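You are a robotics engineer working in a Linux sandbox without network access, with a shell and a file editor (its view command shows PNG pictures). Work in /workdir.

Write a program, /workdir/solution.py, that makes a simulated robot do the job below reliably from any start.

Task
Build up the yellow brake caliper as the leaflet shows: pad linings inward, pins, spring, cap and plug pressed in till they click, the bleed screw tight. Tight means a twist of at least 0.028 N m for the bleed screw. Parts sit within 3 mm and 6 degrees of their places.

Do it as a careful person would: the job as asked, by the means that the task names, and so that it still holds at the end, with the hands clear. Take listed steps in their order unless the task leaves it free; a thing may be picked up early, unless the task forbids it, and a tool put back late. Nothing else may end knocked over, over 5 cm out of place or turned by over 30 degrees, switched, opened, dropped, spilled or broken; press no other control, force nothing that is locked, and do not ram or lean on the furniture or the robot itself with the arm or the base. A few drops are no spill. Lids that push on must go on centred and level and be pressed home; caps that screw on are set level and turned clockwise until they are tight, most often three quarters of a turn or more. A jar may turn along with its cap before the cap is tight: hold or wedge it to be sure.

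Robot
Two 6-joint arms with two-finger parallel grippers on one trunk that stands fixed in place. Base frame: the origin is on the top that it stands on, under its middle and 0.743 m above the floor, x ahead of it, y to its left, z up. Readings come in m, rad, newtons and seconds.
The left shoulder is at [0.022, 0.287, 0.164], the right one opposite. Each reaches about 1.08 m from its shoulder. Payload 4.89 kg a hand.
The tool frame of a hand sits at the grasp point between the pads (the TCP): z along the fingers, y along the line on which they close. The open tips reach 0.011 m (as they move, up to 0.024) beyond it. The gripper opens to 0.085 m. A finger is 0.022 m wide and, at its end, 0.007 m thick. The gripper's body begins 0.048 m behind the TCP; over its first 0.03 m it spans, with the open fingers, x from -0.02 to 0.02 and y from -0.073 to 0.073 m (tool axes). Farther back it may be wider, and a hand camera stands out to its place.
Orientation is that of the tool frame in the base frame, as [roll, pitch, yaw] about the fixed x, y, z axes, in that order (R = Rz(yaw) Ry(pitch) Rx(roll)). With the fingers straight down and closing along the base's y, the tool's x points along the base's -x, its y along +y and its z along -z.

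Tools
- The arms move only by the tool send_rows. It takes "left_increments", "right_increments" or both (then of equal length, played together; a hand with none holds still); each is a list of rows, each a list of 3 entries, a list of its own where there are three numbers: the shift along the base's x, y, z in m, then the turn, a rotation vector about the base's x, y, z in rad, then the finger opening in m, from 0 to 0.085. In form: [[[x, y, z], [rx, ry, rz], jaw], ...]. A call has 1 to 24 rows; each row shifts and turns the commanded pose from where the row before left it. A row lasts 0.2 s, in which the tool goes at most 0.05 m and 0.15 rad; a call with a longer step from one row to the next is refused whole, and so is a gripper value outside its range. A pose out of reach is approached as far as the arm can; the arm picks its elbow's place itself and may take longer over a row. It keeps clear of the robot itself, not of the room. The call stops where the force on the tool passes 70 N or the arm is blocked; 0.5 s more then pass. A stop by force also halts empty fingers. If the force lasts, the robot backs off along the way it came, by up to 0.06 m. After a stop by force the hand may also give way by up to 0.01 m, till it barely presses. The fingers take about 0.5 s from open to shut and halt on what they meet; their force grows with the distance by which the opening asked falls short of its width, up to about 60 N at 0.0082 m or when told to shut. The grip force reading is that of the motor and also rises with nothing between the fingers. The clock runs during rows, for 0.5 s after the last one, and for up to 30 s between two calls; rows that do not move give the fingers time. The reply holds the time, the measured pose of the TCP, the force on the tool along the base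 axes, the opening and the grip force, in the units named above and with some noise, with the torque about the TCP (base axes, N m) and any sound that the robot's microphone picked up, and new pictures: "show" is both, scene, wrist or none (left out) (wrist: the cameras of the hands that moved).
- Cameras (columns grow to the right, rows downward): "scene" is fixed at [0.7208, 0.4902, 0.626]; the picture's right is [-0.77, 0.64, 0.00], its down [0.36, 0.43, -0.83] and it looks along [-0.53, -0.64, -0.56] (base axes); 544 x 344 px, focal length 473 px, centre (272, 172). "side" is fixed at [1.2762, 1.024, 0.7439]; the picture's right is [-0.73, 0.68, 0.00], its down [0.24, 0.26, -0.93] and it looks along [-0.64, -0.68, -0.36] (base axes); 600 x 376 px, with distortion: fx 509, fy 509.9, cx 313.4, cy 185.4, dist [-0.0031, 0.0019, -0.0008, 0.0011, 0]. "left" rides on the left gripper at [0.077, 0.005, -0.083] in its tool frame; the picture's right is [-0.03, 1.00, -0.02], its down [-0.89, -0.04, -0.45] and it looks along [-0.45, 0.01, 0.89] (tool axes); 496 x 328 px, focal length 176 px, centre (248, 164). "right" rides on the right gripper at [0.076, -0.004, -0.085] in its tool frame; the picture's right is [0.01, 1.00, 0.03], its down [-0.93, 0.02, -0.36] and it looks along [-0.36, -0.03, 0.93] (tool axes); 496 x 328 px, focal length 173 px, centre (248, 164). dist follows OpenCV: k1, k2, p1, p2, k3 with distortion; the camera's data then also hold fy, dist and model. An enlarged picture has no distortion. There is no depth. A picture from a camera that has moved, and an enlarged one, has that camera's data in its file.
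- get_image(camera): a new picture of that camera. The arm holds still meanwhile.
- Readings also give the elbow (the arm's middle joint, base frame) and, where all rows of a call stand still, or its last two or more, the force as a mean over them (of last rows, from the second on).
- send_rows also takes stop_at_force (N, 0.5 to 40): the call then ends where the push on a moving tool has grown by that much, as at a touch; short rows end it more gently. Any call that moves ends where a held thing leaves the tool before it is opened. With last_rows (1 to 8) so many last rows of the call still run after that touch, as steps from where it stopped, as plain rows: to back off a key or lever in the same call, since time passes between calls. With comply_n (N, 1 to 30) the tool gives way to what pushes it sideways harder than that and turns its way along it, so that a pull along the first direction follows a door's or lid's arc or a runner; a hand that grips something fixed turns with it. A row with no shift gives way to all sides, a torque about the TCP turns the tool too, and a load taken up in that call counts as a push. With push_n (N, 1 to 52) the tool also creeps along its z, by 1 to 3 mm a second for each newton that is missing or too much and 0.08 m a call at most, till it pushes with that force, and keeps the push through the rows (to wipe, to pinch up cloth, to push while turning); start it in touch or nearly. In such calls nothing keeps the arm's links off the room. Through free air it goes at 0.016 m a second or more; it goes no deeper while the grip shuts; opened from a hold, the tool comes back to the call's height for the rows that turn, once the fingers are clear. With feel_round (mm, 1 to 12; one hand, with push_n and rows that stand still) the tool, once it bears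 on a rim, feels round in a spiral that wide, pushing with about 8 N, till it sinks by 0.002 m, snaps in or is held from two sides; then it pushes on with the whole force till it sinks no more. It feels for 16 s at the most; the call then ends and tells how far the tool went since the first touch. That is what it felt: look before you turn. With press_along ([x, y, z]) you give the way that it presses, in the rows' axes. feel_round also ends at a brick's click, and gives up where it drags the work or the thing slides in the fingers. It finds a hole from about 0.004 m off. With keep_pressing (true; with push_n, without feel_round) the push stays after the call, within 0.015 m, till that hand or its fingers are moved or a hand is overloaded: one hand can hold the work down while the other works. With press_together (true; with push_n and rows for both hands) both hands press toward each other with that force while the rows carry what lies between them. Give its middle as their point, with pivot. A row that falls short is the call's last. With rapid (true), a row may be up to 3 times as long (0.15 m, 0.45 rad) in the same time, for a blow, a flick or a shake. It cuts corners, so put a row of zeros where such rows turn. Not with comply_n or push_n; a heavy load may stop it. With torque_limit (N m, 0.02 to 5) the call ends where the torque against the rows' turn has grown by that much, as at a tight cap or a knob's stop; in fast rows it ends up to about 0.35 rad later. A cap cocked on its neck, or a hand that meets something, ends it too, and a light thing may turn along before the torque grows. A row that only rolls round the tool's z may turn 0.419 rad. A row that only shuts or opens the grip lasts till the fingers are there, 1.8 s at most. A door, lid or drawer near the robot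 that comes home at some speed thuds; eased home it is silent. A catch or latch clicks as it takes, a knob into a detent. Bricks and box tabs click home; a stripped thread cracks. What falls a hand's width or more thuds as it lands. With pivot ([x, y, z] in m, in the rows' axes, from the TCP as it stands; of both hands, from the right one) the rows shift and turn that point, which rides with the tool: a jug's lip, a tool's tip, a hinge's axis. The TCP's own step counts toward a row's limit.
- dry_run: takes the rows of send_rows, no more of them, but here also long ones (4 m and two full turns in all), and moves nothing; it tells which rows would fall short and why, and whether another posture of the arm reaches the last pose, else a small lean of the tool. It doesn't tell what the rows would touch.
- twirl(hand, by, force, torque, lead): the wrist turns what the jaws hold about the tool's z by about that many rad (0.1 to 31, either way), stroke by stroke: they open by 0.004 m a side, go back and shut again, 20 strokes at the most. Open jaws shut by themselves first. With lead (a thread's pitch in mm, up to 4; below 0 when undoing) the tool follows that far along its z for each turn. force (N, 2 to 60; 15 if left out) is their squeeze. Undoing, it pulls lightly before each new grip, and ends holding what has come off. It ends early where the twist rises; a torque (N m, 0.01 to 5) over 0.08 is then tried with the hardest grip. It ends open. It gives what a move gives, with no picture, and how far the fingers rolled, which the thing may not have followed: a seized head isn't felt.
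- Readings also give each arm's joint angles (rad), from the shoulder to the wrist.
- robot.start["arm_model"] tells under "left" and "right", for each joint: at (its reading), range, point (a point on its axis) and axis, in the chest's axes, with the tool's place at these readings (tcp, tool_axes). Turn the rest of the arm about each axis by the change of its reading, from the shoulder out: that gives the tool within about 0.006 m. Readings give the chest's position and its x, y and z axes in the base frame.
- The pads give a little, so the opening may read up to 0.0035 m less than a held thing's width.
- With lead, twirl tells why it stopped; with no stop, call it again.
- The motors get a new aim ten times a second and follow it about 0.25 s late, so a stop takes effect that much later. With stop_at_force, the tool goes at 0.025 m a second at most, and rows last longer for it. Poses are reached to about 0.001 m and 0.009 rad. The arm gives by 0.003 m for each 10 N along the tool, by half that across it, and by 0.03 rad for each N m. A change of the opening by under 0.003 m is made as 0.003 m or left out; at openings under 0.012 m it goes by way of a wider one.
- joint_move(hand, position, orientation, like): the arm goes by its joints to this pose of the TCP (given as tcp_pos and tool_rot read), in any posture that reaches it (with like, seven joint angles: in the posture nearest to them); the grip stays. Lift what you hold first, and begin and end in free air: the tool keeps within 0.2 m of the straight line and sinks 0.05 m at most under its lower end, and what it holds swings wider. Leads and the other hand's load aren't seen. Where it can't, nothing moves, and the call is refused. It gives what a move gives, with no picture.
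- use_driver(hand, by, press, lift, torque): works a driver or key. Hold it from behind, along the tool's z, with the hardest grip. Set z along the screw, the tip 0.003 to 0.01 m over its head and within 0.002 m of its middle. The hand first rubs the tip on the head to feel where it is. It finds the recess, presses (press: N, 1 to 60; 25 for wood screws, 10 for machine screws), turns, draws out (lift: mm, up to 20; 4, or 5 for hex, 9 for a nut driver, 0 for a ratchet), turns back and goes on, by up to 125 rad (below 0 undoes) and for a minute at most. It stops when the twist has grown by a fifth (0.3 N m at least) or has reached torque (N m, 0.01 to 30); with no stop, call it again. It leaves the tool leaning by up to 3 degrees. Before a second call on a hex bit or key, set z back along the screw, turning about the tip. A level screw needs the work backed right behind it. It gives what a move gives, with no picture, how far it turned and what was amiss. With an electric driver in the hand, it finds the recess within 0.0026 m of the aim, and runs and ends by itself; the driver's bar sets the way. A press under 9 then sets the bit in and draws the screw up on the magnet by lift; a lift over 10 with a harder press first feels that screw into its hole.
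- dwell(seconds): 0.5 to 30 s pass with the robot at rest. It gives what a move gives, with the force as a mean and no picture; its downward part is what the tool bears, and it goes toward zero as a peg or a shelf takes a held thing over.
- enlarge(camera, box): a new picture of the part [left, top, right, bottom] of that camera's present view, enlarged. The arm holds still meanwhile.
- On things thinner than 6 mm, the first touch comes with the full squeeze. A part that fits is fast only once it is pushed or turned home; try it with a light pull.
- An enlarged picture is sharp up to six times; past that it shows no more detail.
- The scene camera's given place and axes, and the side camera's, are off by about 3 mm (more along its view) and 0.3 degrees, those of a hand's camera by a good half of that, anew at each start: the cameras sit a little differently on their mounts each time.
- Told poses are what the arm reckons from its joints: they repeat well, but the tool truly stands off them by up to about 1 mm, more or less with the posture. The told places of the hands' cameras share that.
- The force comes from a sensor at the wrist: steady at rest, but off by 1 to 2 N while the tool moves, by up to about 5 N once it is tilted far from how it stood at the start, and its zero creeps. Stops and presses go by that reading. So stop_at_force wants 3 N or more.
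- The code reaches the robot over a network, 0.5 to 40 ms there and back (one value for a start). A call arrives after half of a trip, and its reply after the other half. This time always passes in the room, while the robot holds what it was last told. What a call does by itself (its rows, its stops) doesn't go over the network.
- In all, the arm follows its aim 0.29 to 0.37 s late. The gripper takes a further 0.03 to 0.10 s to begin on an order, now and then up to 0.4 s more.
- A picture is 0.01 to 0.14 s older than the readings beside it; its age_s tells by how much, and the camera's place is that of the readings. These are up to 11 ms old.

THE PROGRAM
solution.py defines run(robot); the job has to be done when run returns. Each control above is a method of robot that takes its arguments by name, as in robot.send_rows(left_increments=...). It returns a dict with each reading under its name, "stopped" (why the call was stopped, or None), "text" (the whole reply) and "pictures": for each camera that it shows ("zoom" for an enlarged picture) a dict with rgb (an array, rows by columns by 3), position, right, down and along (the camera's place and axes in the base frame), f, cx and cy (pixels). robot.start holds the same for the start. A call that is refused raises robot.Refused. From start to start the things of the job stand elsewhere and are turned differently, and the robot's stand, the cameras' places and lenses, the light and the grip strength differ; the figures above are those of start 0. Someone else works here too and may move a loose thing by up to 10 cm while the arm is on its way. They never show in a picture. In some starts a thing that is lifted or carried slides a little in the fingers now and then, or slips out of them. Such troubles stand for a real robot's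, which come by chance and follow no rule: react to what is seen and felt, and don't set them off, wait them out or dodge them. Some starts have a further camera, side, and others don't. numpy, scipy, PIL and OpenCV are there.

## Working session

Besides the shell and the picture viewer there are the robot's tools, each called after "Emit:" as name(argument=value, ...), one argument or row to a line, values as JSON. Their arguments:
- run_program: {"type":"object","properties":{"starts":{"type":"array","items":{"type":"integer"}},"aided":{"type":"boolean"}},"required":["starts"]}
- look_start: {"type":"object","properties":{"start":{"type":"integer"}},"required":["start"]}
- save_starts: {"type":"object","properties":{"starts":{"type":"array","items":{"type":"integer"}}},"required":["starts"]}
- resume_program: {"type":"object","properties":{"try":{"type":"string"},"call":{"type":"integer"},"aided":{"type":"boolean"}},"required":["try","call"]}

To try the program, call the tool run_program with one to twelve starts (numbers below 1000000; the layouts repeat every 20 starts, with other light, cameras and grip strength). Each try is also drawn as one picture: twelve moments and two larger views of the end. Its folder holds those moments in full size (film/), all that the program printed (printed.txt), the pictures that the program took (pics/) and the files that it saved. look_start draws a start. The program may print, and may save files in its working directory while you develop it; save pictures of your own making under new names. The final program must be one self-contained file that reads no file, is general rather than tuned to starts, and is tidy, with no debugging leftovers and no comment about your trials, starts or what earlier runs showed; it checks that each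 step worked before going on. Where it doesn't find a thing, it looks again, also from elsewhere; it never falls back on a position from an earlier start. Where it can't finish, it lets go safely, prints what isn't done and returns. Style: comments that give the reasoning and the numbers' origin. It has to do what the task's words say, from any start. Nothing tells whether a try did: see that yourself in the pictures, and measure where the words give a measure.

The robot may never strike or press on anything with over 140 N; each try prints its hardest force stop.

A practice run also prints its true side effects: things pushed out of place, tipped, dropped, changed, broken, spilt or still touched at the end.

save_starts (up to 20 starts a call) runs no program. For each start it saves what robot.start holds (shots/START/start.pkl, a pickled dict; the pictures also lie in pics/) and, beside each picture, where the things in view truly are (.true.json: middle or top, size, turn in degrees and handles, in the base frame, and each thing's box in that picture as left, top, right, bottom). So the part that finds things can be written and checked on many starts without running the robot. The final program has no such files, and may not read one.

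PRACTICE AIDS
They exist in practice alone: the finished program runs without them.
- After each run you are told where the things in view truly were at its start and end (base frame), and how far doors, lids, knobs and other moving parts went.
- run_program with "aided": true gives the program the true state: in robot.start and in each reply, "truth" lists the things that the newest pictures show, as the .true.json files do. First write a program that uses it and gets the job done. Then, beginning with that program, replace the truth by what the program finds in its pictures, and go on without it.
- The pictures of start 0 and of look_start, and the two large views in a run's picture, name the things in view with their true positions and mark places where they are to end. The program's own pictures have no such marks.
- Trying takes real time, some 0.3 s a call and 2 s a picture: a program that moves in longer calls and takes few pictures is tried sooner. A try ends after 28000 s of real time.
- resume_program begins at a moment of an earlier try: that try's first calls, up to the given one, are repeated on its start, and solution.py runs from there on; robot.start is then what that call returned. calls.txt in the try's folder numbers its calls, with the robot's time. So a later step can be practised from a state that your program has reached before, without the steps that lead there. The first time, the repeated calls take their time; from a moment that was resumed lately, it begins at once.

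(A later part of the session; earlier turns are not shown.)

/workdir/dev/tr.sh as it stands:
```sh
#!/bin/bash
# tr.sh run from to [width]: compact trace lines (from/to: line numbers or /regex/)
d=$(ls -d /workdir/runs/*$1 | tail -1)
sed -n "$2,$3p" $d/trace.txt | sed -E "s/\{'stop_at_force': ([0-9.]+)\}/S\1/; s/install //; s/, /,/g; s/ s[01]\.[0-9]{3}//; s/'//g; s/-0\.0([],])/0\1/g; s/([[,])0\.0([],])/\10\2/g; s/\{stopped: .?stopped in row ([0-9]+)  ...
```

```bash
cd /workdir && grep -n "PLAN\|MEASURE\|PRINT" runs/028_start53/trace.txt | cut -c1-150; grep -n "PLAN\|MEASURE\|PRINT" runs/028_start54/trace.txt | cut -c1-100 | head -5
```

```text
38:  11.8 PLAN back pad left  cost 0.00 short 0.000 [[0.32, 0.22, 0.09, 1.66], [0.94, 0.35, 0.11, -0.71]]
78:  68.1 MEASURE back pad  [-0.2  0.7 -0.2] 0.4
79:  68.1 PLAN front pad right  cost 0.00 short 0.000 [[1.21, 0.65, 0.09, -0.13], [1.17, 0.46, 0.1, -0.32]]
121: 118.1 MEASURE front pad  [ 0.1  0.5 -0.2] 0.0
152: 128.4 PLAN first pin left  cost 1.14 short 0.047 [[1.22, 0.56, 0.04, -2.55], [1.08, 0.31, 0.11, -2.14]]
184: 153.8 MEASURE first pin  [  0.1 -51.3  -6. ] 6.0
185: 153.8 PLAN first pin left begun cost 0.12 short 0.000 [[1.22, 0.31, 0.1, -2.0], [1.07, 0.31, 0.11, -2.15]]
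209: 172.2 MEASURE first pin fast [ 0.2  0.1 -0.2] 0.3
210: 172.2 PLAN second pin left  cost 1.27 short 0.060 [[1.27, 0.61, 0.04, -2.5], [1.15, 0.36, 0.11, -2.07]]
251: 207.6 MEASURE second pin  [  0.2 -60.1  -7.9] 6.1
252: 207.6 PLAN second pin left begun cost 1.23 short 0.056 [[1.16, 0.36, 0.1, -2.06], [1.15, 0.36, 0.11, -2.07]]
277: 223.8 MEASURE second pin  [  0.1 -54.6  -6.1] 5.5
278: 223.8 PLAN second pin left begun cost 1.14 short 0.047 [[1.17, 0.36, 0.1, -2.05], [1.15, 0.36, 0.11, -2.07]]
300: 237.2 MEASURE second pin  [ -0.3 -51.6  -6.2] 5.3
301: 237.2 PLAN second pin left begun cost 1.14 short 0.047 [[1.16, 0.36, 0.1, -2.06], [1.15, 0.36, 0.11, -2.07]]
324: 251.6 MEASURE second pin  [ -1.1 -51.   -5.7] 5.6
325: 251.6 PLAN second pin left begun cost 1.14 short 0.047 [[1.16, 0.36, 0.1, -2.08], [1.15, 0.36, 0.11, -2.07]]
348: 265.9 MEASURE second pin  [ -1.  -49.5  -5.1] 5.4
349: 265.9 PLAN second pin left begun cost 1.14 short 0.047 [[1.16, 0.36, 0.1, -2.07], [1.15, 0.36, 0.11, -2.07]]
372: 280.3 MEASURE second pin  [ -0.8 -50.7  -6.2] 6.2
373: 280.3 PLAN second pin left begun cost 1.14 short 0.047 [[1.16, 0.36, 0.1, -2.07], [1.15, 0.36, 0.11, -2.07]]
397: 295.9 MEASURE second pin  [ -2.1 -53.4  -5.9] 5.7
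398: 295.9 PLAN second pin left begun cost 1.14 short 0.047 [[1.17, 0.36, 0.1, -2.08], [1.15, 0.36, 0.11, -2.07]]
424: 313.0 MEASURE second pin  [ -1.4 -51.5  -6.4] 5.9
425: 313.0 PLAN second pin left begun cost 1.14 short 0.047 [[1.16, 0.36, 0.1, -2.08], [1.15, 0.36, 0.11, -2.07]]
448: 327.6 MEASURE second pin  [ -0.9 -52.6  -7.2] 6.5
449: 327.6 PLAN second pin left begun cost 1.14 short 0.047 [[1.17, 0.36, 0.1, -2.08], [1.15, 0.36, 0.11, -2.07]]
473: 342.8 MEASURE second pin  [ -0.2 -45.   -2.2] 2.6
474: 342.8 PRINT Stopped: the second pin is not in after 10 attempts. Not fitted: second pin, spring, bleed screw, inlet plug, dust cap
479: 349.7 PRINT real 330 s, cpu 28, 220 calls, 87 pictures
38:  11.1 PLAN back pad right  cost 0.00 short 0.000 [[0.17, 0.43, 0.09, -0.99], [0.55, 0.53, 0.11, 
171: 203.9 PRINT back pad: it snags on its way in
179: 205.7 PLAN back pad right  cost 0.00 short 0.000 [[0.17, 0.43, 0.09, -0.99], [0.55, 0.53, 0.11,
215: 234.6 MEASURE back pad  [0.4 0.6 0.2] 2.1
216: 234.6 PLAN front pad right  cost 0.00 short 0.000 [[0.09, 0.47, 0.09, -1.07], [0.51, 0.57, 0.11
```

```bash
cd /workdir && dev/tr.sh 028_start54 56 125 170 | grep -v "lambda"; echo ....; dev/tr.sh 028_start54 179 215 170 | grep -v lambda
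```

```text
  45.3  way right [ 0.15  0.42  0.13 -0.99] [ 0.55  0.53  0.22 -1.06] room 0.84 top 0.22 n 9
  47.9 carry_in travel r 10  [445.6,-25.8,215.6] F [0.4,0.2,-2.1] gap 4.8 87.7 
  49.1 attempt carry_in r 1 S7.0 [445.8,-25.7,200.6] F [0,0.7,-1.8] gap 4.8 87.9 
  49.1  fit#35 close_look CALIPER [468.6,-25.5,-0.7] [0.1,0,92.5] d[0,-0.3,0] m0.78 n1037 [ri26]
  49.1  fit#36 close_look CALIPER [468.9,-24.9,-0.1] [0.1,0,92.5] d[0.3,0.6,0.6] m0.69 n1025 [sc27]
  49.1  fit#37 close_look CALIPER [468.8,-25.7,-0.3] [0.1,0,92.5] d[0.2,-0.2,0.4] m0.65 n794 [si28]
  49.1  fit#38 see_in_hand PAD [-5.7,0.1,7.9] [-179.9,0.3,179.9] d[-5.9,0.1,-0.4] m0.53 n1390 [ri26,sc27,si28]
  50.3 carry_in settle r 1  [445.7,-32.9,200.4] F [0.2,0.1,-1.8] gap 4.8 87.1 
  51.5 attempt carry_in r 1 S7.0 [445.9,-32.3,185.0] F [0,-0.3,-2.2] gap 4.8 87.4 
  52.3 carry_in settle r 1  [445.7,-31.1,184.2] F [0.1,0.2,-2.0] gap 4.8 87.9 
  53.1 carry_in settle r 1  [445.8,-32.6,184.4] F [-0.2,0.2,-2.5] gap 4.8 87.7 
  54.1 slide tare r 2  [445.8,-32.5,184.4] F [-0.1,0.2,-2.5] gap 4.8 87.6 
  57.6 carry_in slide r 2 S7.0 [446.0,-31.2,120.8] F [1.1,3.5,-1.7] gap 4.8 87.8 {STOP2}
  58.6 carry_in slide r 1 S7.0 [445.7,-31.2,120.8] F [0.4,1.6,-2.6] gap 4.8 88.0 {STOP1}
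  59.6 carry_in slide r 1 S7.0 [445.7,-31.3,120.9] F [0,1.0,-2.1] gap 4.8 88.5 {STOP1}
  73.0 carry_in slide r 4 {push_n: 13.0,feel_round: 4,press_along: [-0.001,-0.000,-0.999]} [448.2,-29.3,118.6] F [-0.3,1.5,6.1] gap 4.8 87.8 {stopped: stopped in row 4 (r
  73.9 slide ease r 1  [448.0,-29.3,121.0] F [0.4,0.2,-1.8] gap 4.8 88.0 
  74.9 carry_in slide r 1 S7.0 [448.1,-29.3,118.8] F [1.1,1.2,-2.6] gap 4.8 87.6 {STOP1}
  75.9 carry_in slide r 1 S7.0 [448.2,-29.3,118.7] F [0.8,1.2,-3.1] gap 4.8 87.8 {STOP1}
  80.7 carry_in slide r 4 {push_n: 13.0,feel_round: 4,press_along: [-0.001,-0.000,-0.999]} [448.4,-29.4,118.7] F [0.5,0.1,5.6] gap 4.8 87.6 {stopped: stopped in row 4 (ri
  81.5 slide ease r 1  [448.5,-29.6,120.8] F [0.3,0.1,-2.0] gap 4.8 87.8 
  82.6 carry_in slide r 1 S7.0 [448.3,-29.4,118.5] F [0.5,1.2,-2.4] gap 4.8 87.6 {STOP1}
  83.6 carry_in slide r 1 S7.0 [448.3,-29.3,118.4] F [0.4,1.0,-2.3] gap 4.8 87.3 {STOP1}
  89.0 carry_in slide r 4 {push_n: 13.0,feel_round: 4,press_along: [-0.001,-0.000,-0.999]} [448.6,-29.2,118.2] F [-0.3,0,6.1] gap 4.8 88.1 {stopped: stopped in row 4 (rig
  89.8 slide ease r 1  [448.9,-29.3,120.5] F [0.1,0.2,-2.1] gap 4.8 87.4 
  92.2 attempt carry_in r 9  [446.0,-31.7,185.0] F [0,0.1,-2.3] gap 4.8 87.4 
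  93.5 attempt carry_in r 1 S7.0 [445.3,-32.7,200.0] F [-0.3,0.1,-2.5] gap 4.8 87.7 
  93.5  fit#39 close_look CALIPER [468.5,-25.3,-0.6] [0.1,0,92.5] d[-0.1,0.2,0] m0.79 n1009 [ri29]
  93.5  fit#40 close_look CALIPER [469.0,-24.8,0.1] [0.1,0,92.5] d[0.4,0.5,0.7] m0.70 n1012 [sc30]
  93.5  fit#41 close_look CALIPER [468.7,-25.5,-0.4] [0.1,0,92.5] d[0.2,-0.2,0.3] m0.64 n823 [si31]
  93.5  fit#42 see_in_hand PAD [-5.7,0,7.7] [-180.0,1.0,179.9] d[-0.1,-0.1,-0.2] m0.51 n1406 [ri29,sc30,si31]
  97.3 carry_in settle r 1  [446.2,-31.8,200.5] F [-0.3,0.1,-2.6] gap 4.8 87.0 
  98.5 attempt carry_in r 1 S7.0 [446.1,-31.7,184.2] F [-0.4,0,-1.9] gap 4.8 87.5 
  99.3 carry_in settle r 1  [445.4,-31.1,184.7] F [0.2,-0.5,-2.7] gap 4.8 88.0 
 100.1 carry_in settle r 1  [445.4,-32.8,185.1] F [-0.3,0.1,-2.3] gap 4.8 87.9 
 100.9 carry_in settle r 1  [446.0,-31.8,184.2] F [-0.1,-0.1,-1.9] gap 4.8 88.0 
 101.7 carry_in settle r 1  [445.2,-31.3,184.5] F [-0.3,-0.1,-2.3] gap 4.8 88.1 
 102.5 carry_in settle r 1  [446.5,-31.7,183.9] F [-0.2,0.4,-2.2] gap 4.8 87.6 
 103.3 carry_in settle r 1  [444.9,-31.9,184.6] F [-0.2,0.4,-2.2] gap 4.8 87.4 
 104.2 carry_in settle r 1  [446.2,-31.8,184.6] F [-0.2,0,-2.1] gap 4.8 87.6 
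....
 205.7 PLAN back pad right  cost 0.00 short 0.000 [[0.17,0.43,0.09,-0.99],[0.55,0.53,0.11,-1.06]]
 205.7  way right [ 0.24  0.44  0.19 -1.33] [ 0.17  0.43  0.14 -0.99] room 1.00 top 0.18 n 4
 207.8 take travel r 5  [457.0,-217.2,140.9] F [-0.2,0.1,0.4] gap 14.8 0.0 
 207.8  fit#82 match_among PAD [457.4,-217.7,83.6] [0.1,0,65.8] d[0.2,-0.2,0.1] m0.88 n603 [ri36]
 208.8 take settle r 2  [457.0,-217.4,117.1] F [-0.2,-0.2,0.5] gap 14.8 0.1 
 210.4 attempt take r 1 S7.0 [457.9,-217.6,91.9] F [-0.4,0.5,0.4] gap 14.8 0.1 
 211.2 take settle r 1  [457.3,-218.4,91.9] F [-0.1,-0.1,0.5] gap 14.8 0.0 
 212.1 take settle r 1  [457.9,-217.5,91.9] F [-0.2,-0.1,-0.1] gap 14.8 0.0 
 213.1 take grip r 1  [457.9,-217.5,91.8] F [-0.4,-0.1,0.3] gap 4.8 88.0 
 214.7 attempt carry_in r 5  [457.3,-217.5,126.5] F [-0.2,0.1,-2.6] gap 4.8 87.8 
 214.7  way right [ 0.17  0.43  0.13 -0.99] [ 0.55  0.53  0.22 -1.07] room 0.78 top 0.23 n 10
 217.6 carry_in travel r 11  [445.7,-26.4,215.9] F [-0.4,0.1,-2.0] gap 4.8 88.1 
 218.8 attempt carry_in r 1 S7.0 [445.6,-26.0,200.7] F [-0.6,0.3,-2.4] gap 4.8 87.8 
 218.8  fit#83 close_look CALIPER [468.5,-25.4,-0.7] [0.1,0,92.5] d[-0.1,0.1,0] m0.77 n1172 [ri37]
 218.8  fit#84 close_look CALIPER [468.9,-24.9,-0.1] [0.1,0,92.5] d[0.4,0.5,0.5] m0.69 n1015 [sc38]
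 218.8  fit#85 close_look CALIPER [468.7,-25.4,-0.4] [0.1,0,92.5] d[0.2,-0.1,0.2] m0.64 n808 [si39]
 218.8  fit#86 see_in_hand PAD [0.5,0,7.7] [179.8,0.2,179.9] d[0.1,0,-0.6] m0.55 n1428 [ri37,sc38,si39]
 219.9 carry_in settle r 1  [445.7,-26.1,200.0] F [-0.1,0.1,-2.1] gap 4.8 87.6 
 221.2 attempt carry_in r 1 S7.0 [445.1,-25.5,185.3] F [0,0.2,-2.0] gap 4.8 87.6 
 222.0 carry_in settle r 1  [445.2,-25.6,183.8] F [-0.4,0.4,-2.2] gap 4.8 88.1 
 222.8 carry_in settle r 1  [445.7,-26.3,184.0] F [-0.4,0.4,-1.9] gap 4.8 88.2 
 223.6 carry_in settle r 1  [445.7,-26.3,184.0] F [-0.5,-0.1,-2.2] gap 4.8 87.9 
 224.4 carry_in settle r 1  [445.7,-24.7,184.1] F [-0.2,0,-2.6] gap 4.8 87.6 
 225.2 carry_in settle r 1  [445.0,-25.4,184.2] F [0.2,0,-2.0] gap 4.8 87.4 
 226.0 carry_in settle r 1  [446.0,-26.2,184.6] F [-0.4,0.2,-2.4] gap 4.8 87.7 
 226.8 carry_in settle r 1  [445.3,-25.5,183.9] F [-0.4,0,-1.9] gap 4.8 87.7 
 227.8 slide tare r 2  [445.4,-25.5,183.9] F [-0.3,0,-2.1] gap 4.8 87.9 
 231.4 carry_in slide r 2 S7.0 [445.3,-25.7,110.8] F [-0.6,-0.5,2.5] gap 4.8 88.0 
 233.2 let_go grip r 1  [445.2,-25.8,110.8] F [-0.3,0.1,-0.2] gap 14.8 0.1 
 234.6 attempt let_go r 4  [445.2,-25.2,159.2] F [-0.1,0,0.0] gap 14.8 0.1 
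 234.6  fit#87 close_look CALIPER [468.5,-25.3,-0.7] [0.1,0,92.5] d[-0.1,0,-0.1] m0.81 n1878 [ri40]
 234.6  fit#88 close_look CALIPER [469.1,-24.6,0.2] [0.1,0,92.5] d[0.7,0.7,0.9] m0.72 n2040 [sc41]
 234.6  fit#89 close_look CALIPER [468.6,-25.4,-0.5] [0.1,0,92.5] d[0.2,0,0.3] m0.61 n2513 [si42]
 234.6  fit#90 settled PAD [444.6,-25.9,103.0] [-2.1,-0.5,92.2] d[-0.6,0.4,-0.1] m0.70 n925 [ri40,sc41,si42]
 234.6  fit#91 settled PAD [444.6,-25.8,103.2] [-2.1,-0.3,92.2] d[-0.6,0.5,-3.9] m0.66 n923 [ri40,sc41,si42]
 234.6  fit#92 settled PAD [444.7,-27.5,109.5] [0.2,-0.4,92.3] d[-0.5,-1.3,-1.6] m0.39 n1010 [ri40,sc41,si42]
 234.6 MEASURE back pad  [0.4 0.6 0.2] 2.1
```

```bash
cd /workdir && cat src/d_arm.py dev/lib.py dev/ed.py; dev/tr.sh 028_start53 278 300 170 | grep -v "settled\|close_look"; dev/tr.sh 028_start54 46 56 170
```

```text
# ---------------------------------------------------------------------------------------------
# The arms as strings of balls. Lengths are from the robot's arm model, girths from pictures with
# some 15 mm added; the left arm is the mirror image of the right one.
# ---------------------------------------------------------------------------------------------

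SHOULDER = np.array([0.06, -0.42, 0.164])
UPPER_ARM, FOREARM, WRIST_SIDE, WRIST_LINK, TOOL_LENGTH = 0.425, 0.392, 0.134, 0.1, 0.242
MIRROR = {"right": np.array([1, 1, 1]), "left": np.array([1, -1, 1])}
# Swing, lift, elbow and roll, each a little short of its stop.
LOWEST, HIGHEST = np.array([-2.9, -1.6, 0.15, -2.98]), np.array([2.9, 1.9, 2.82, 2.98])


def string(start, end, radius):
    """Balls (x, y, z, radius) that overlap along a line."""
    count = 2 + int(norm(np.subtract(end, start)) / (0.6 * radius))
    return np.column_stack([np.linspace(start, end, count), np.full(count, radius)])


# The mast between the arms, as the robot's own guard has it: foot, leaning pole and head.
MAST = np.vstack([string(0.02 * Z, 0.04 * Z, 0.05), string(0.08 * Z, (-0.17, 0, 0.8), 0.039),
                  [(-0.12, 0, 0.85, 0.11)]])


@functools.lru_cache(maxsize=None)
def hand_balls(gap):
    """In the tool frame: the camera with its bracket and the gripper's body, then the fingers."""
    half, tip = gap / MM / 2, finger_reach(gap) / MM
    body = [(85, 0, -97, 28), (55, 0, -120, 20), (-20, 0, -115, 20), (0, 0, -100, 38)]
    finger = [(0, 30, -75, 28), (0, 46 + half / 5, -55, 20), (0, half + 22, tip - 60, 18),
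              (0, half + 12, tip - 40, 14), (0, half + 7, tip - 25, 10)]
    finger += [(x * side, half + y, tip - z, radius) for side in (-1, 1)
               for x, y, z, radius in ((4, 7, 12, 7), (6, 3.3, 4, 3.5))]
    return MM * np.array(body + finger + [(x, -y, z, radius) for x, y, z, radius in finger])


class Posture:
    """How an arm stands, elbow up, with its tool at a pose. reached is False where it cannot."""

    def __init__(self, hand, tool):
        self.hand, self.tool = hand, tool
        mirror = MIRROR[hand]
        across, along = tool.R[:, 0] * mirror, tool.R[:, 2] * mirror
        wrist = tool.p * mirror - TOOL_LENGTH * along - SHOULDER
        spread = math.hypot(wrist[0], wrist[1])
        self.swing = math.atan2(wrist[1], wrist[0]) - math.asin(min(1, WRIST_SIDE / (spread + 1e-9)))
        ahead = np.array([math.cos(self.swing), math.sin(self.swing), 0])
        aside = np.array([-ahead[1], ahead[0], 0])
        link = unit(np.cross(along, aside))
        self.roll = math.atan2(np.cross(across, link) @ along, -link @ across)
        far = wrist - WRIST_LINK * link - WRIST_SIDE * aside
        bend = (far @ far - UPPER_ARM ** 2 - FOREARM ** 2) / (2 * UPPER_ARM * FOREARM)
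        bend = math.acos(min(1, max(-1, bend)))
        lift = math.atan2(far @ ahead, far[2]) - math.atan2(
            FOREARM * math.sin(bend), UPPER_ARM + FOREARM * math.cos(bend))
        angles = np.array([self.swing, lift, bend, self.roll])
        self.reached = (spread > WRIST_SIDE + 0.02 and abs(along @ aside) < 0.95
                        and bool(np.all((angles > LOWEST) & (angles < HIGHEST))))
        up = math.sin(lift) * ahead + math.cos(lift) * Z
        self.limbs = [[(-0.13 * Z, ZERO, 0.07)],
                      [(0.138 * aside - 0.017 * up, 0.138 * aside + 0.43 * up, 0.075)],
                      [(UPPER_ARM * up + 0.02 * aside, far, 0.056), (far, far + WRIST_SIDE * aside, 0.05)],
                      [(wrist - 0.115 * link, wrist, 0.05), (wrist - 0.015 * along, wrist + 0.11 * along, 0.045)]]

    def arm(self):
        """Four groups of balls: shoulder, upper arm, forearm, wrist."""
        return [(np.vstack([string(*limb) for limb in group]) + (*SHOULDER, 0)) * (*MIRROR[self.hand], 1)
                for group in self.limbs]

    def carried(self, balls):
        """Balls given in the tool frame, in the base frame."""
        return np.column_stack([self.tool.out(balls[:, :3]), balls[:, 3]])


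def held_out(hand, swing, reach, height, roll):
    """The pose of a tool that points down, from its arm's swing and roll and its reach and height."""
    p = SHOULDER * (1, 1, 0) + turn(swing * Z) @ (reach, WRIST_SIDE, height)
    return Pose(p * MIRROR[hand], pointing_down((swing + math.pi - roll) * MIRROR[hand][1]))


def bearings(hand, tool):
    """The inverse of held_out; a tool that leans is taken as if it were set upright."""
    x, y, _ = tool.p * MIRROR[hand] - SHOULDER
    reach = math.sqrt(max(x * x + y * y - WRIST_SIDE ** 2, 1e-4))
    swing = math.atan2(y, x) - math.atan2(WRIST_SIDE, reach)
    yaw = math.atan2(tool.R[1, 0] + tool.R[0, 1], tool.R[0, 0] - tool.R[1, 1])
    roll = Posture(hand, tool).roll
    return np.array([swing, reach, tool.p[2], roll + wrap(swing + math.pi - yaw * MIRROR[hand][1] - roll)])


def gaps_between(balls, others):
    """For each ball, the free distance to the nearest of the others."""
    return (cdist(balls[:, :3], others[:, :3]) - others[:, 3]).min(1) - balls[:, 3]


from ut import *
import os
src=''.join(open(f'/workdir/src/{f}').read() for f in sorted(os.listdir('/workdir/src')) if f.endswith('.py'))
exec(compile(src,'/tmp/all.py','exec')); open('/tmp/all.py','w').write(src)
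A=np.array
def around(s):
    L=pickle.load(open(f'/workdir/data/around{s}.pkl','rb'))
    st=pickle.load(open(f'/workdir/shots/{s}/start.pkl','rb'))
    for c,p in st['pictures'].items(): L.append({**p,'cam':c,'tag':'start','read':st})
    cams={p['cam']:Camera(p['cam'],p) for p in L if p['tag']=='full'}
    S=[]
    for p in L:
        c=p['cam']; r=p['read']
        sh=Shot(cams[c],p,r)
        sh.tag=p['tag']; sh.read=r; S.append(sh)
    T={}
    for p in L:
        for t in p.get('truth') or []: T[(t['name'],tuple(t['centre']))]=t
    for f in glob.glob(f'/workdir/shots/{s}/pics/*.true.json'):
        for t in json.load(open(f))['things']: T[(t['name'],tuple(t['centre']))]=t
    return S,list(T.values())
def crop(sh,pt,half,out=400,bodies=(),txt=''):
    c=sh.project(A(pt,float)); r=half*sh.f/sh.pose.into(pt)[2]; k=out/2/r
    M=A([[k,0,out/2-k*c[0]],[0,k,out/2-k*c[1]]])
    im=cv2.warpAffine(sh.rgb,M,(out,out),flags=cv2.INTER_CUBIC).clip(0,255).astype(np.uint8)
    for b in bodies:
        for u,v in outline(b,sh,bodies,3/k)[1]*k+M[:,2]:
            if 0<=u<out-1 and 0<=v<out-1: im[int(round(v)),int(round(u))]=(0,255,0)
    cv2.putText(im,txt,(2,out-6),0,0.45,(255,0,255),1)
    return im
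def best(S,pt,n=3,b=30):
    pt=A(pt,float); o=sorted([s for s in S if s.inside(s.project(pt),b)],key=lambda s:-s.f/norm(s.pose.p-pt)); R={}
    for s in o: R.setdefault(s.camera.name,s)
    return list(R.values())[:n]
class Log:
    def __init__(s,d):
        if not d.startswith('/'): d=sorted(glob.glob(f'/workdir/runs/*{d}'))[-1]
        s.d=d; s.S,s.F=pickle.load(open(d+'/log.pkl','rb')); s.cams={}
    def pic(s,n):
        p=dict(s.S[n]); p['rgb']=cv2.imdecode(p['rgb'],1); return p
    def shot(s,n,pose=None):
        p=s.pic(n); sh=Shot(Camera(p['cam'],p),p,p['read']); sh.n=n
        if pose is None:
            near=[(abs(m-n),m,c) for f in s.F for m,c in zip(f['shots'],f['cams']) if s.S[m]['cam']==p['cam']]
            if near:
                _,m,c=min(near[::-1],key=lambda x:x[0]); q=s.S[m]
                sh.told=sh.told@(Pose(q['position'],np.column_stack([q['right'],q['down'],q['along']])).inverse()@Pose(*c))
        else: sh.told=Pose(*pose)
        return sh
    def fit(s,k):
        f=s.F[k]; G=globals()
        return Body(G[f['shape']],Pose(*f['pose']),f['hand']),[s.shot(n,c) for n,c in zip(f['shots'],f['cams'])],[Body(G[n],Pose(*p),h) for n,p,h in f['others'] if n]
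    def view(s,k,out=400,half=None,ov=True):
        b,shots,o=s.fit(k); R=[]
        for sh in shots:
            pt=b.pose_in(sh).out(b.shape.middle); h=half or b.shape.radius*1.3+0.006
            im=crop(sh,pt,h,out,(),f'#{k} {sh.camera.name}{sh.n} m{s.F[k]["match"]:.2f}')
            c=sh.project(pt); kk=out/2/(h*sh.f/sh.pose.into(pt)[2])
            for u,v in (outline(b,sh,o,5/kk)[1]-c)*kk+out/2:
                if ov and 1<=u<out-1 and 1<=v<out-1: im[int(round(v)),int(round(u))]=(0,255,0)
            R.append(im)
        return R
def sub(p,a,b,n=1):
    p='/workdir/'+(p if '/' in p else 'src/'+p); s=open(p).read(); assert s.count(a)>=1,(p,a[:60]); open(p,'w').write(s.replace(a,b) if n==0 else s.replace(a,b,n))
def between(p,a,b,new):
    p='/workdir/'+(p if '/' in p else 'src/'+p); s=open(p).read(); i=s.index(a); j=s.index(b,i) if b else len(s); open(p,'w').write(s[:i]+new+s[j:])
 223.8 PLAN second pin left begun cost 1.14 short 0.047 [[1.17,0.36,0.1,-2.05],[1.15,0.36,0.11,-2.07]]
 223.8  way left [ 1.15  0.36  0.16 -2.08] [ 1.18  0.36  0.15 -2.04] room 1.00 top 0.15 n 1
 225.7 take travel l 2  [71.7,37.2,152.1] F [-0.1,0.4,0] gap 14.9 0.1 
 226.9 take settle l 2  [74.1,37.9,127.2] F [0.4,0.1,0.4] gap 14.9 0.0 
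 228.6 attempt take l 1 S7.0 [76.9,37.0,102.3] F [-0.3,0.2,0.2] gap 14.9 0.1 
 229.7 take grip l 1  [76.8,36.8,102.4] F [-0.4,-0.3,0.6] gap 5.6 48.0 
 230.6 straighten settle l 1  [77.9,36.8,105.0] F [0.1,-0.5,0.3] gap 5.6 48.0 
 231.7 slide tare l 2  [78.1,36.7,105.0] F [0,-0.4,-0.2] gap 5.6 48.1 
 232.8 attempt slide l 1 S13.0 [86.0,36.2,105.0] F [-3.2,-1.6,0.5] gap 5.6 47.9 
 233.7 attempt press l 1  [87.3,36.2,104.7] F [-6.0,1.1,0.4] gap 5.6 48.0 
 234.6 press ease l 1  [87.3,36.3,104.7] F [-4.2,-1.8,0.1] gap 5.6 47.3 
 235.7 let_go grip l 1  [87.5,36.4,105.5] F [-0.9,-1.4,0] gap 15.1 1.0 
 237.2 attempt let_go l 4  [87.8,37.0,154.9] F [0.2,0,-0.2] gap 14.9 0.0 
 237.2 MEASURE second pin  [ -0.3 -51.6  -6.2] 5.3
  29.6  way right [ 0.62  0.65  0.19 -1.74] [0.51 0.65 0.19 1.3 ] room 1.00 top 0.19 n 23
  35.0 calibrate travel r 24  [556.1,14.0,188.8] F [-0.2,0.4,-0.1] gap 85.1 0.0 
  35.0  fit#33 calibrated_fit CALIPER [468.6,-25.2,-0.6] [0.1,0,92.4] d[0.4,-0.6,0.5] m0.70 n11814 [sc9,ri10,le11,si12,ri21,ri22,ri23,ri24]
  35.0  way right [0.51 0.65 0.19 1.3 ] [ 0.17  0.43  0.14 -0.99] room 1.00 top 0.19 n 14
  40.0 take travel r 15  [457.9,-217.2,140.9] F [-0.2,0.4,0.1] gap 15.2 0.0 
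  40.0  fit#34 match_among PAD [454.9,-223.9,83.6] [0,0.0,65.5] d[-0.3,-2.2,0.1] m0.65 n609 [ri25]
  41.0 take settle r 2  [454.5,-223.6,117.0] F [-0.3,0.3,0.4] gap 15.2 0.1 
  42.6 attempt take r 1 S7.0 [454.9,-223.7,91.9] F [-0.5,0.1,0.4] gap 15.2 0.0 
  43.7 take grip r 1  [454.8,-223.6,91.9] F [-0.2,-0.1,0.6] gap 4.8 87.5 
  45.3 attempt carry_in r 5  [454.7,-223.9,127.8] F [0.2,0.3,-2.2] gap 4.8 88.0 
  45.3  way right [ 0.15  0.42  0.13 -0.99] [ 0.55  0.53  0.22 -1.06] room 0.84 top 0.22 n 9
```

```bash
cd /workdir && cat src/e_vision.py src/f_search.py
```

```text
# ---------------------------------------------------------------------------------------------
# Measuring: a shape's edges are drawn onto those in the pictures, by least squares
# ---------------------------------------------------------------------------------------------

def tool_pose(readings, hand):
    return Pose(readings[f"{hand}_tcp_pos"],
                Rotation.from_euler("xyz", readings[f"{hand}_tool_rot"]).as_matrix())


class Camera:
    """Holds how far a camera truly sits from where it is told to, in its own axes."""

    def __init__(self, name, picture):
        self.name = name
        self.f, self.centre = picture["f"], np.array([picture["cx"], picture["cy"]], float)
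        self.size = np.array(picture["rgb"].shape[1::-1], float)
        self.reset()

    def reset(self):
        """Back to the stated errors: 3 mm (more along the view) and 0.3 degrees, half on a hand."""
        stated = np.array([3 * MM, 3 * MM, 6 * MM] + [0.3 * DEG] * 3) * (0.6 if self.name in HANDS else 1)
        self.error, self.knowledge = np.zeros(6), np.diag(stated ** -2)

    def true_pose(self, told):
        return told @ Pose(self.error[:3], turn(self.error[3:]))


class Shot:
    """One picture, with how the arms stood when it was taken."""

    def __init__(self, camera, picture, readings):
        self.camera = camera
        self.tools = {hand: tool_pose(readings, hand) for hand in HANDS}
        self.fingers = {hand: Body(gripper_shape(round(readings[f"{hand}_finger_gap"], 4)), Pose(), hand)
                        for hand in HANDS}
        postures = [Posture(hand, self.tools[hand]) for hand in HANDS]
        self.arms = np.vstack([balls * (1, 1, 1, 0.85) for posture in postures for balls in posture.arm] +
                              [posture.carried(hand_balls(0)[:4]) for posture in postures
                               if posture.hand != camera.name])
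        self.rgb = np.asarray(picture["rgb"], np.float32)
        self.size = np.array(self.rgb.shape[1::-1])
        # The told centre counts from the picture's corner, an index from its first pixel's middle.
        self.f, self.centre = picture["f"], np.array([picture["cx"], picture["cy"]]) - 0.5
        if picture.get("dist") is not None:
            plain = np.array([[self.f, 0, self.centre[0]], [0, self.f, self.centre[1]], Z])
            lens = plain.copy()
            lens[1, 1] = picture.get("fy", self.f)
            self.rgb = cv2.undistort(self.rgb, lens, np.array(picture["dist"], float), None, plain)
        axes = np.column_stack([picture["right"], picture["down"], picture["along"]])
        self.told = Pose(picture["position"], axes)
        self.smoothed = {}

    @property
    def pose(self):
        return self.camera.true_pose(self.told)

    def project(self, points):
        local = self.pose.into(points)
        return self.centre + self.f * local[..., :2] / np.maximum(local[..., 2:], 1e-4)

    def at_height(self, pixel, heights):
        """The points at these heights that lie on a pixel's ray."""
        eye, ray = self.pose.p, self.pose.R @ (*(pixel - self.centre) / self.f, 1)
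        return eye + np.multiply.outer((heights - eye[2]) / ray[2], ray)

    def inside(self, pixels, border=2):
        return np.all((pixels >= border) & (pixels <= self.size - 1 - border), axis=-1)

    def smooth(self, blur):
        """The blurred picture, and the colour slope per pixel that its grain alone gives."""
        if blur not in self.smoothed:
            image = cv2.GaussianBlur(self.rgb, (0, 0), blur)
            grain = np.median(np.linalg.norm(np.diff(image[::4], axis=1), axis=2))
            self.smoothed[blur] = image, max(float(grain), 0.3 / blur)
        return self.smoothed[blur]

    def shows(self, points, covers=(), own=None):
        """Which points lie in the picture and are hidden neither by the robot nor by the covers."""
        eye = self.pose.p
        shown = self.inside(self.project(points), 3)
        rays, balls = points[shown] - eye, self.arms[:, :3] - eye
        depths = unit(rays) @ balls.T
        between = (depths > 0) & (depths < np.linalg.norm(rays, axis=1, keepdims=True))
        shown[shown] = ~np.any(between & (np.sum(balls ** 2, 1) - depths ** 2 < self.arms[:, 3] ** 2), 1)
        for cover in (*self.fingers.values(), *covers):
            if cover is not own:
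                frame = cover.pose_in(self)
                shown[shown] = ~cover.shape.hides(frame.into(eye), frame.into(points[shown]))
        return shown

    def scale(self, point):
        """Pixels per metre at that point."""
        return self.f / max(self.pose.into(point)[2], 0.02)


def sample(image, pixels):
    """The picture's values at pixel places of any array shape."""
    flat = np.asarray(pixels, np.float32).reshape(-1, 2).clip(-1e4, 1e4)
    grid = np.vstack([flat, np.zeros((1024 - len(flat) % 1024, 2), np.float32)]).reshape(-1, 1024, 2)
    values = cv2.remap(image, grid, None, cv2.INTER_LINEAR, borderMode=cv2.BORDER_REPLICATE)
    return values.reshape(-1, *image.shape[2:])[:len(flat)].reshape(
        np.shape(pixels)[:-1] + image.shape[2:])


class Body:
    """A shape at a pose: in the base frame, or in the tool frame of the hand that carries it."""

    def __init__(self, shape, pose, hand=None):
        self.shape, self.pose, self.hand = shape, pose, hand
        self.match = 0.0  # the share of its visible edges that the last fit found in the pictures
        self.points = 0   # how many edge points that was judged on

    def pose_in(self, shot):
        return shot.tools[self.hand] @ self.pose if self.hand else self.pose


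def doubt(shift=0.0, rise=0.0, lean=0.0, yaw=0.0, size=0.0):
    """How far a pose may be off before a fit: x, y, z, the turns about them, and the size."""
    return np.array([shift, shift, rise, lean, lean, yaw, size])


def outline(body, shot, others=(), spacing=3.0):
    """The body's visible edge points: in space, in the picture, and the edges' normals there."""
    pose = body.pose_in(shot)
    points, ways = body.shape.edges(pose.into(shot.pose.p), spacing / shot.scale(pose.out(body.shape.middle)))
    points, ways = pose.out(points), ways @ pose.R.T
    keep = shot.shows(points, others, body)
    points, ways = points[keep], ways[keep]
    pixels = shot.project(points)
    along = unit(shot.project(points + 1e-4 * ways) - pixels)
    return points, pixels, along[:, ::-1] * (1, -1)


def nearest_edges(shot, pixels, normals, reach):
    """Along each normal, the offset in pixels of the likeliest edge, and how clear it is (0..1)."""
    step = max(0.5, reach / 12)
    blur = 0.7 if step < 0.9 else 1.4 if step < 2 else 2.8
    image, grain = shot.smooth(blur)
    count = math.ceil(reach / step) + 2
    offsets = np.arange(-count, count + 1) * step
    along = normals[:, None, ::-1] * (2 * blur, -2 * blur)
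    line = pixels[:, None] + offsets[:, None] * normals[:, None]
    before, on, after = (sample(image, line + side * along) for side in (-1, 0, 1))
    profile = (before + on + after) / 3
    slope = np.linalg.norm(profile[:, 2:] - profile[:, :-2], axis=2) / (2 * step)
    # An edge that crosses ours, or mere texture, changes along ours as well.
    sideways = np.linalg.norm(after - before, axis=2)[:, 2:-2] / (4 * blur)
    offsets = offsets[2:-2]
    left, peak, right = slope[:, :-2], slope[:, 1:-1], slope[:, 2:]
    strength = np.where((peak > left) & (peak >= right), peak - 1.5 * sideways - grain, 0).clip(0)
    best = (np.sqrt(strength) * np.exp(-(offsets / reach) ** 2)).argmax(1)
    left, peak, right, strength = (v[np.arange(len(best)), best] for v in (left, peak, right, strength))
    between = 0.5 * (left - right) / np.minimum(left - 2 * peak + right, -1e-6)
    return offsets[best] + step * between.clip(-0.5, 0.5), (strength / (3 * grain + 1.5 / blur)).clip(0, 1)


def edge_equations(body, shot, others, reach):
    """For each edge point: its miss in pixels, a weight, and how the miss changes with the body's
    7 and the camera's 6 unknowns. The last value is the reach in pixels."""
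    pose, camera = body.pose_in(shot), shot.pose
    points, pixels, normals = outline(body, shot, others)
    if not len(points):
        return None
    local = camera.into(points)
    pixel_reach = max(1.8, reach * shot.f / np.median(local[:, 2]))
    misses, weights = nearest_edges(shot, pixels, normals, pixel_reach)
    pull = np.column_stack([normals, -np.sum(normals * local[:, :2], 1) / local[:, 2]])
    pull *= shot.f / local[:, 2:]
    frame = shot.tools[body.hand].R if body.hand else np.eye(3)
    push, arm = pull @ camera.R.T @ frame, (points - pose.p) @ frame
    by_body = np.column_stack([push, np.cross(arm, push), np.sum(arm * push, 1)])
    return misses, weights, by_body, np.hstack([-pull, np.cross(pull, local)]), pixel_reach


# How far a fit searches in each of its rounds, for a body known to 4 mm or to 1.5 mm.
NEAR, FINE = MM * np.array([4, 3, 2, 1.2, 0.7]), MM * np.array([2, 1.2, 0.6])


def fit(body, shots, doubts, reaches, others=(), calibrate=False, hinge=None):
    """Moves the body onto its edges in the shots, searching so far (m) in each round. The doubts
    hold at the origin and along the axes of hinge, where something holds the body there. With
    calibrate, the cameras' mounting errors are solved too, with the finger pads as a gauge."""
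    first = body.pose
    cameras = list({shot.camera: None for shot in shots}) if calibrate else []
    errors = [camera.error.copy() for camera in cameras]
    count = 7 + 6 * len(cameras)
    prior = np.zeros((count, count))
    motion = np.eye(7)
    if hinge:
        motion[:3, :3] = motion[3:6, 3:6] = hinge.R.T
        motion[:3, 3:6] = hinge.R.T @ np.cross(np.eye(3), hinge.p - first.p).T
    prior[:7, :7] = motion.T @ np.diag(np.maximum(doubts, 1e-6) ** -2.0) @ motion
    for i, camera in enumerate(cameras):
        prior[7 + 6 * i:13 + 6 * i, 7 + 6 * i:13 + 6 * i] = camera.knowledge
    total, system = np.zeros(count), prior
    for reach in reaches:
        blocks = []
        for shot in shots:
            gauges = [shot.fingers[shot.camera.name]] if calibrate and shot.camera.name in HANDS else []
            for thing in [body] + gauges:
                found = edge_equations(thing, shot, others, reach)
                if found is None:
                    continue
                misses, weights, by_body, by_camera, pixel_reach = found
                slopes = np.zeros((len(misses), count))
                slopes[:, :7] = by_body * (thing is body)
                if calibrate:
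                    at = 7 + 6 * cameras.index(shot.camera)
                    slopes[:, at:at + 6] = by_camera
                blocks.append((misses, weights, slopes, np.full(len(misses), pixel_reach / 3.5)))
        if not blocks:
            break
        misses, weights, slopes, spread = (np.concatenate(v) for v in zip(*blocks))
        step = np.zeros(count)
        for widen in (3, 2, 1.5, 1, 1, 1):
            # Neighbouring points err alike, so each counts for a ninth; far misses for less.
            trust = weights / (9 * spread ** 2) / (1 + ((misses - slopes @ step) / (widen * spread)) ** 2) ** 2
            system = slopes.T @ (slopes * trust[:, None]) + prior
            step = np.linalg.solve(system, slopes.T @ (trust * misses) - prior @ total)
        total += step
        body.pose = Pose(first.p + total[:3], turn(total[3:6]) @ first.R, first.s * (1 + total[6]))
        for i, camera in enumerate(cameras):
            camera.error = errors[i] + total[7 + 6 * i:13 + 6 * i]
    for i, camera in enumerate(cameras):
        own = slice(7 + 6 * i, 13 + 6 * i)
        camera.knowledge = np.linalg.inv(np.linalg.inv(system)[own, own])
    return judge(body, shots, others)


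def calibrated_fit(body, shots, doubts, reaches, others=()):
    """A fit that solves the mounting errors of the shots' cameras afresh."""
    for shot in shots:
        shot.camera.reset()
    return fit(body, shots, doubts, reaches, others, calibrate=True)


def judge(body, shots, others=(), slack=0.35 * MM):
    """Sets and returns the share of the body's edges that lie on an edge in the pictures."""
    hits = [np.zeros(0)]
    for shot in shots:
        found = edge_equations(body, shot, others, 1.5 * slack)
        if found is not None:
            hits.append(found[1] * (np.abs(found[0]) < found[4] / 1.5))
    hits = np.concatenate(hits)
    body.points, body.match = len(hits), float(hits.sum() / max(len(hits), 12))
    return body.match


# ---------------------------------------------------------------------------------------------
# Searching: colour tells roughly where a thing may be, its edges tell whether it is there
# ---------------------------------------------------------------------------------------------

# Ranges of log(blue / red), log(green / red) and log(brightness), wide enough for any camera's cast.
YELLOW = ((-9, -1.2), (-0.8, 0), (3.4, 9))
WOOD = ((-1.15, -0.45), (-0.5, -0.13), (3.9, 9))
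PAPER = ((-0.4, 0), (-0.25, 0.08), (4.4, 9))
STEEL = ((-0.45, 0.06), (-0.3, 0.07), (4.2, 9))
BENCH = ((0.04, 0.7), (0.02, 0.5), (3.3, 5.15))
BRASS = ((-2.3, -0.45), (-0.6, 0), (3.4, 9))
RED = ((-9, -0.7), (-9, -0.7), (3.3, 9))
BLACK = ((-0.55, 0.13), (-0.35, 0.1), (0, 4.3))
DRAB = ((-0.65, 0.08), (-0.35, 0.1), (0, 4.9))
CELL = 6 * MM
BENCH_GRID = np.stack(np.meshgrid(np.arange(-0.45, 0.9, CELL), np.arange(-0.75, 0.75, CELL), [0.0],
                                  indexing="ij"), -1)[:, :, 0]


def likeness(rgb, colour):
    """How well (0..1) pixel values fit a colour's ranges."""
    red, green, blue = np.moveaxis(np.log(rgb + 4), -1, 0)
    result = 1
    for value, (low, high), soft in zip((blue - red, green - red, np.log(rgb.mean(-1) + 4)), colour,
                                        (0.12, 0.08, 0.3)):
        result = result * (0.5 + np.minimum(value - low, high - value) / soft).clip(0, 1)
    return result


class ColourMap:
    """What several pictures agree on about the colours at some height over the whole bench."""

    def __init__(self, shots, bench):
        self.shots, self.bench = shots, bench
        self.level = functools.cache(self.level)
        self.of = functools.cache(self.of)

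    def level(self, height):
        points = BENCH_GRID + (self.bench + height) * Z
        views = []
        for shot in self.shots:
            sparse = points[::3, ::3]
            shown = shot.shows(sparse.reshape(-1, 3)).reshape(sparse.shape[:2])
            # A steep view counts for more: less stands in its way.
            steep = unit(shot.pose.p - sparse)[..., 2].clip(0.2)
            weight = cv2.resize((shown * steep).astype(np.float32), points.shape[1::-1])
            views.append((sample(shot.smooth(0.7)[0], shot.project(points)), weight))
        return views

    def of(self, colour, height):
        """The share of the views that show this colour. For the bare bench one view is enough,
        since a thing beside it may stand in the way of the others."""
        views = self.level(height)
        if colour == BENCH:
            return np.max([likeness(rgb, colour) * (2 * weight).clip(0, 1) for rgb, weight in views], 0)
        return sum(likeness(rgb, colour) * weight for rgb, weight in views) / (
            0.1 + sum(weight for _, weight in views))

    def places(self, shape, colour, size, known=()):
        """Upright poses of a thing, the likeliest first: it has its colour, the bench shows around
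        it, and no known thing stands there."""
        body = shape.skin[shape.skin[:, 2] > 0.3 * shape.corners[:, 2].max()]
        body = size * body[np.linspace(0, len(body) - 1, 60).astype(int)]
        step = max(0.02, round(body[:, 2].max() / 4, 2))
        angles = np.arange(24) * 15 * DEG
        ring = np.column_stack([np.cos(angles), np.sin(angles), 0 * angles])
        ring /= np.abs(ring).max(1, keepdims=True)
        half = size * shape.corners.max(0)

        def mean_over(points, tint, yaw):
            return np.mean([np.roll(self.of(tint, step * round(z / step)), (-round(x / CELL), -round(y / CELL)), (0, 1))
                            for x, y, z in points @ turn(yaw * Z).T], 0)

        scores = np.array([(0.1 + mean_over(body, colour, yaw)) * (
            mean_over(ring * (1.1 * half + 0.01), BENCH, yaw) - mean_over(ring * 0.75 * half, BENCH, yaw) / 2)
            for yaw in angles])
        for thing in known:
            local = thing.pose.into(BENCH_GRID)[..., :2]
            scores[:, np.all(np.abs(local) < thing.shape.corners[:, :2].max(0) + 0.01, 2)] = 0
        while True:
            yaw, row, column = np.unravel_index(scores.argmax(), scores.shape)
            place = BENCH_GRID[row, column]
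            yield upright(place + self.bench * Z, angles[yaw], size)
            scores[:, np.linalg.norm(BENCH_GRID - place, axis=2) < min(0.05, 0.6 * shape.radius)] = 0


@functools.lru_cache(maxsize=32)
def edge_field(shot, blur):
    """Per pixel, the way that the picture's edges run near it, as a vector of twice their angle."""
    image, grain = shot.smooth(0.7)
    down, right = np.gradient(image, axis=(0, 1))
    xx, yy, xy = (np.sum(a * b, 2) for a, b in ((right, right), (down, down), (right, down)))
    field = np.dstack([xx - yy, 2 * xy]) / (xx + yy + (2 * grain + 2) ** 2)[..., None]
    field = cv2.GaussianBlur(field, (0, 0), blur) * math.sqrt(1 + blur ** 2 / 2)
    field[[0, -1]] = field[:, [0, -1]] = 0
    return field


def colour_field(shot, colour):
    field = likeness(shot.smooth(0.7)[0], colour).astype(np.float32)
    field[[0, -1]] = field[:, [0, -1]] = 0
    return field


def blobs(shot, colour, breadth):
    """The pixels where a patch of this colour and about this breadth differs from what lies on all
    sides of it, the plainest first. A mere edge bends the picture's values one way only."""
    values = cv2.GaussianBlur(np.log(shot.rgb + 4), (0, 0), breadth / 3)
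    (yy, xy), (_, xx) = (np.gradient(slope, axis=(0, 1)) for slope in np.gradient(values, axis=(0, 1)))
    contrast = np.sqrt((xx * yy - xy ** 2).clip(0)).sum(2) * breadth ** 2
    contrast *= cv2.GaussianBlur(colour_field(shot, colour), (0, 0), breadth / 4)
    while contrast.max() > 0.25:
        pixel = cv2.minMaxLoc(contrast)[3]
        yield np.array(pixel, float)
        cv2.circle(contrast, pixel, round(1.3 * breadth), 0, -1)


def face_points(shape, pose, shot, others):
    """Some points of a shape's coloured patch that nothing else hides."""
    skin = shape.patch.skin
    points = pose.out(0.85 * skin[np.linspace(0, len(skin) - 1, 24).astype(int)] + 0.15 * shape.patch.middle)
    return points[shot.shows(points, others)]


def tint(body, shot, colour, others):
    """The share of a body that has this colour in the shot."""
    points = face_points(body.shape, body.pose_in(shot), shot, others)
    return sample(colour_field(shot, colour), shot.project(points)).sum() / max(len(points), 4)


def plainness(body, shot, ground, others):
    """How surely (0..1) a matched body is the real thing: its edges are found, it is not mostly
    hidden, and the colour of what it is meant to lie on shows around it."""
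    shown = len(outline(body, shot, others)[0]) / max(len(outline(body, shot)[0]), 1)
    rim = cv2.convexHull(shot.project(body.pose.out(body.shape.corners)).astype(np.float32))[:, 0]
    margin = 5 * MM * shot.scale(body.pose.p)
    around = np.vstack([np.linspace(a, b, 1 + int(norm(b - a))) + margin * unit(b - a)[::-1] * (-1, 1)
                        for a, b in zip(rim, np.roll(rim, 1, 0))])
    return body.match * min(1, shown / 0.7) * min(1, 0.6 + 0.5 * sample(colour_field(shot, ground), around).mean())


def sweep(shape, poses, shots, reach, step, others=(), colour=None):
    """Slides each pose over a level grid, so far each way. Returns for each one its best score and
    place, the best first."""
    line = step * np.arange(-round(reach / step), round(reach / step) + 1)
    results = []
    for pose in poses:
        shifts = box(line, line, [0])
        for twin in (other for other in others if other.shape is shape):
            apart = pose.out(shape.middle) + shifts - twin.pose.out(shape.middle)
            shifts = shifts[np.linalg.norm(apart, axis=1) > 0.02]
        weights = np.ones(len(shifts))
        if colour and len(shifts):
            points = face_points(shape, pose, shots[0], others)
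            weights = 1 + sample(colour_field(shots[0], colour), shots[0].project(points + shifts[:, None])).sum(1)
            likeliest = np.argsort(-weights)[:400]
            shifts, weights = shifts[likeliest], weights[likeliest]
        scores = np.zeros(len(shifts))
        for shot in shots:
            scale = shot.scale(pose.out(shape.middle))
            points, _, normals = outline(Body(shape, pose), shot, others, scale * shape.radius / 7)
            if len(points):
                field = edge_field(shot, 2 ** (round(2 * math.log2(max(0.5, 0.5 * step * scale))) / 2))
                twice = np.column_stack([normals[:, 0] ** 2 - normals[:, 1] ** 2, 2 * normals.prod(1)])
                scores += np.einsum("spk,pk->s", sample(field, shot.project(points + shifts[:, None])), twice)
        if len(shifts):
            results.append(((scores * weights).max(), pose.shifted(shifts[(scores * weights).argmax()])))
    return sorted(results, key=lambda result: -result[0])


def spun(pose, angles):
    """The pose turned about the vertical by each of the angles, in degrees."""
    return [Pose(pose.p, turn(angle * DEG * Z) @ pose.R, pose.s) for angle in angles]


def match_among(shape, poses, shots, reach, doubts, others=(), colour=None):
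    """The body that fits the shots best, out of those found by sliding the poses so far."""
    step = 1.3 * MM + shape.radius / 55
    bodies = [Body(shape, pose) for _, pose in sweep(shape, poses, shots, reach, step, others, colour)[:4]]
    for body in bodies:
        fit(body, shots, doubts, step * np.array([2, 1.5, 1, 0.7, 0.4]), others)
    return max(bodies, key=lambda body: body.match, default=Body(shape, None))


def right_way_round(body, shots, doubts, others=()):
    """Settles the way that a nearly symmetric thing faces, by fitting it both ways."""
    twin = Body(body.shape, spun(body.pose, [180])[0])
    if fit(twin, shots, doubts, NEAR, others) > fit(body, shots, doubts, NEAR, others):
        body.pose, body.match = twin.pose, twin.match
```

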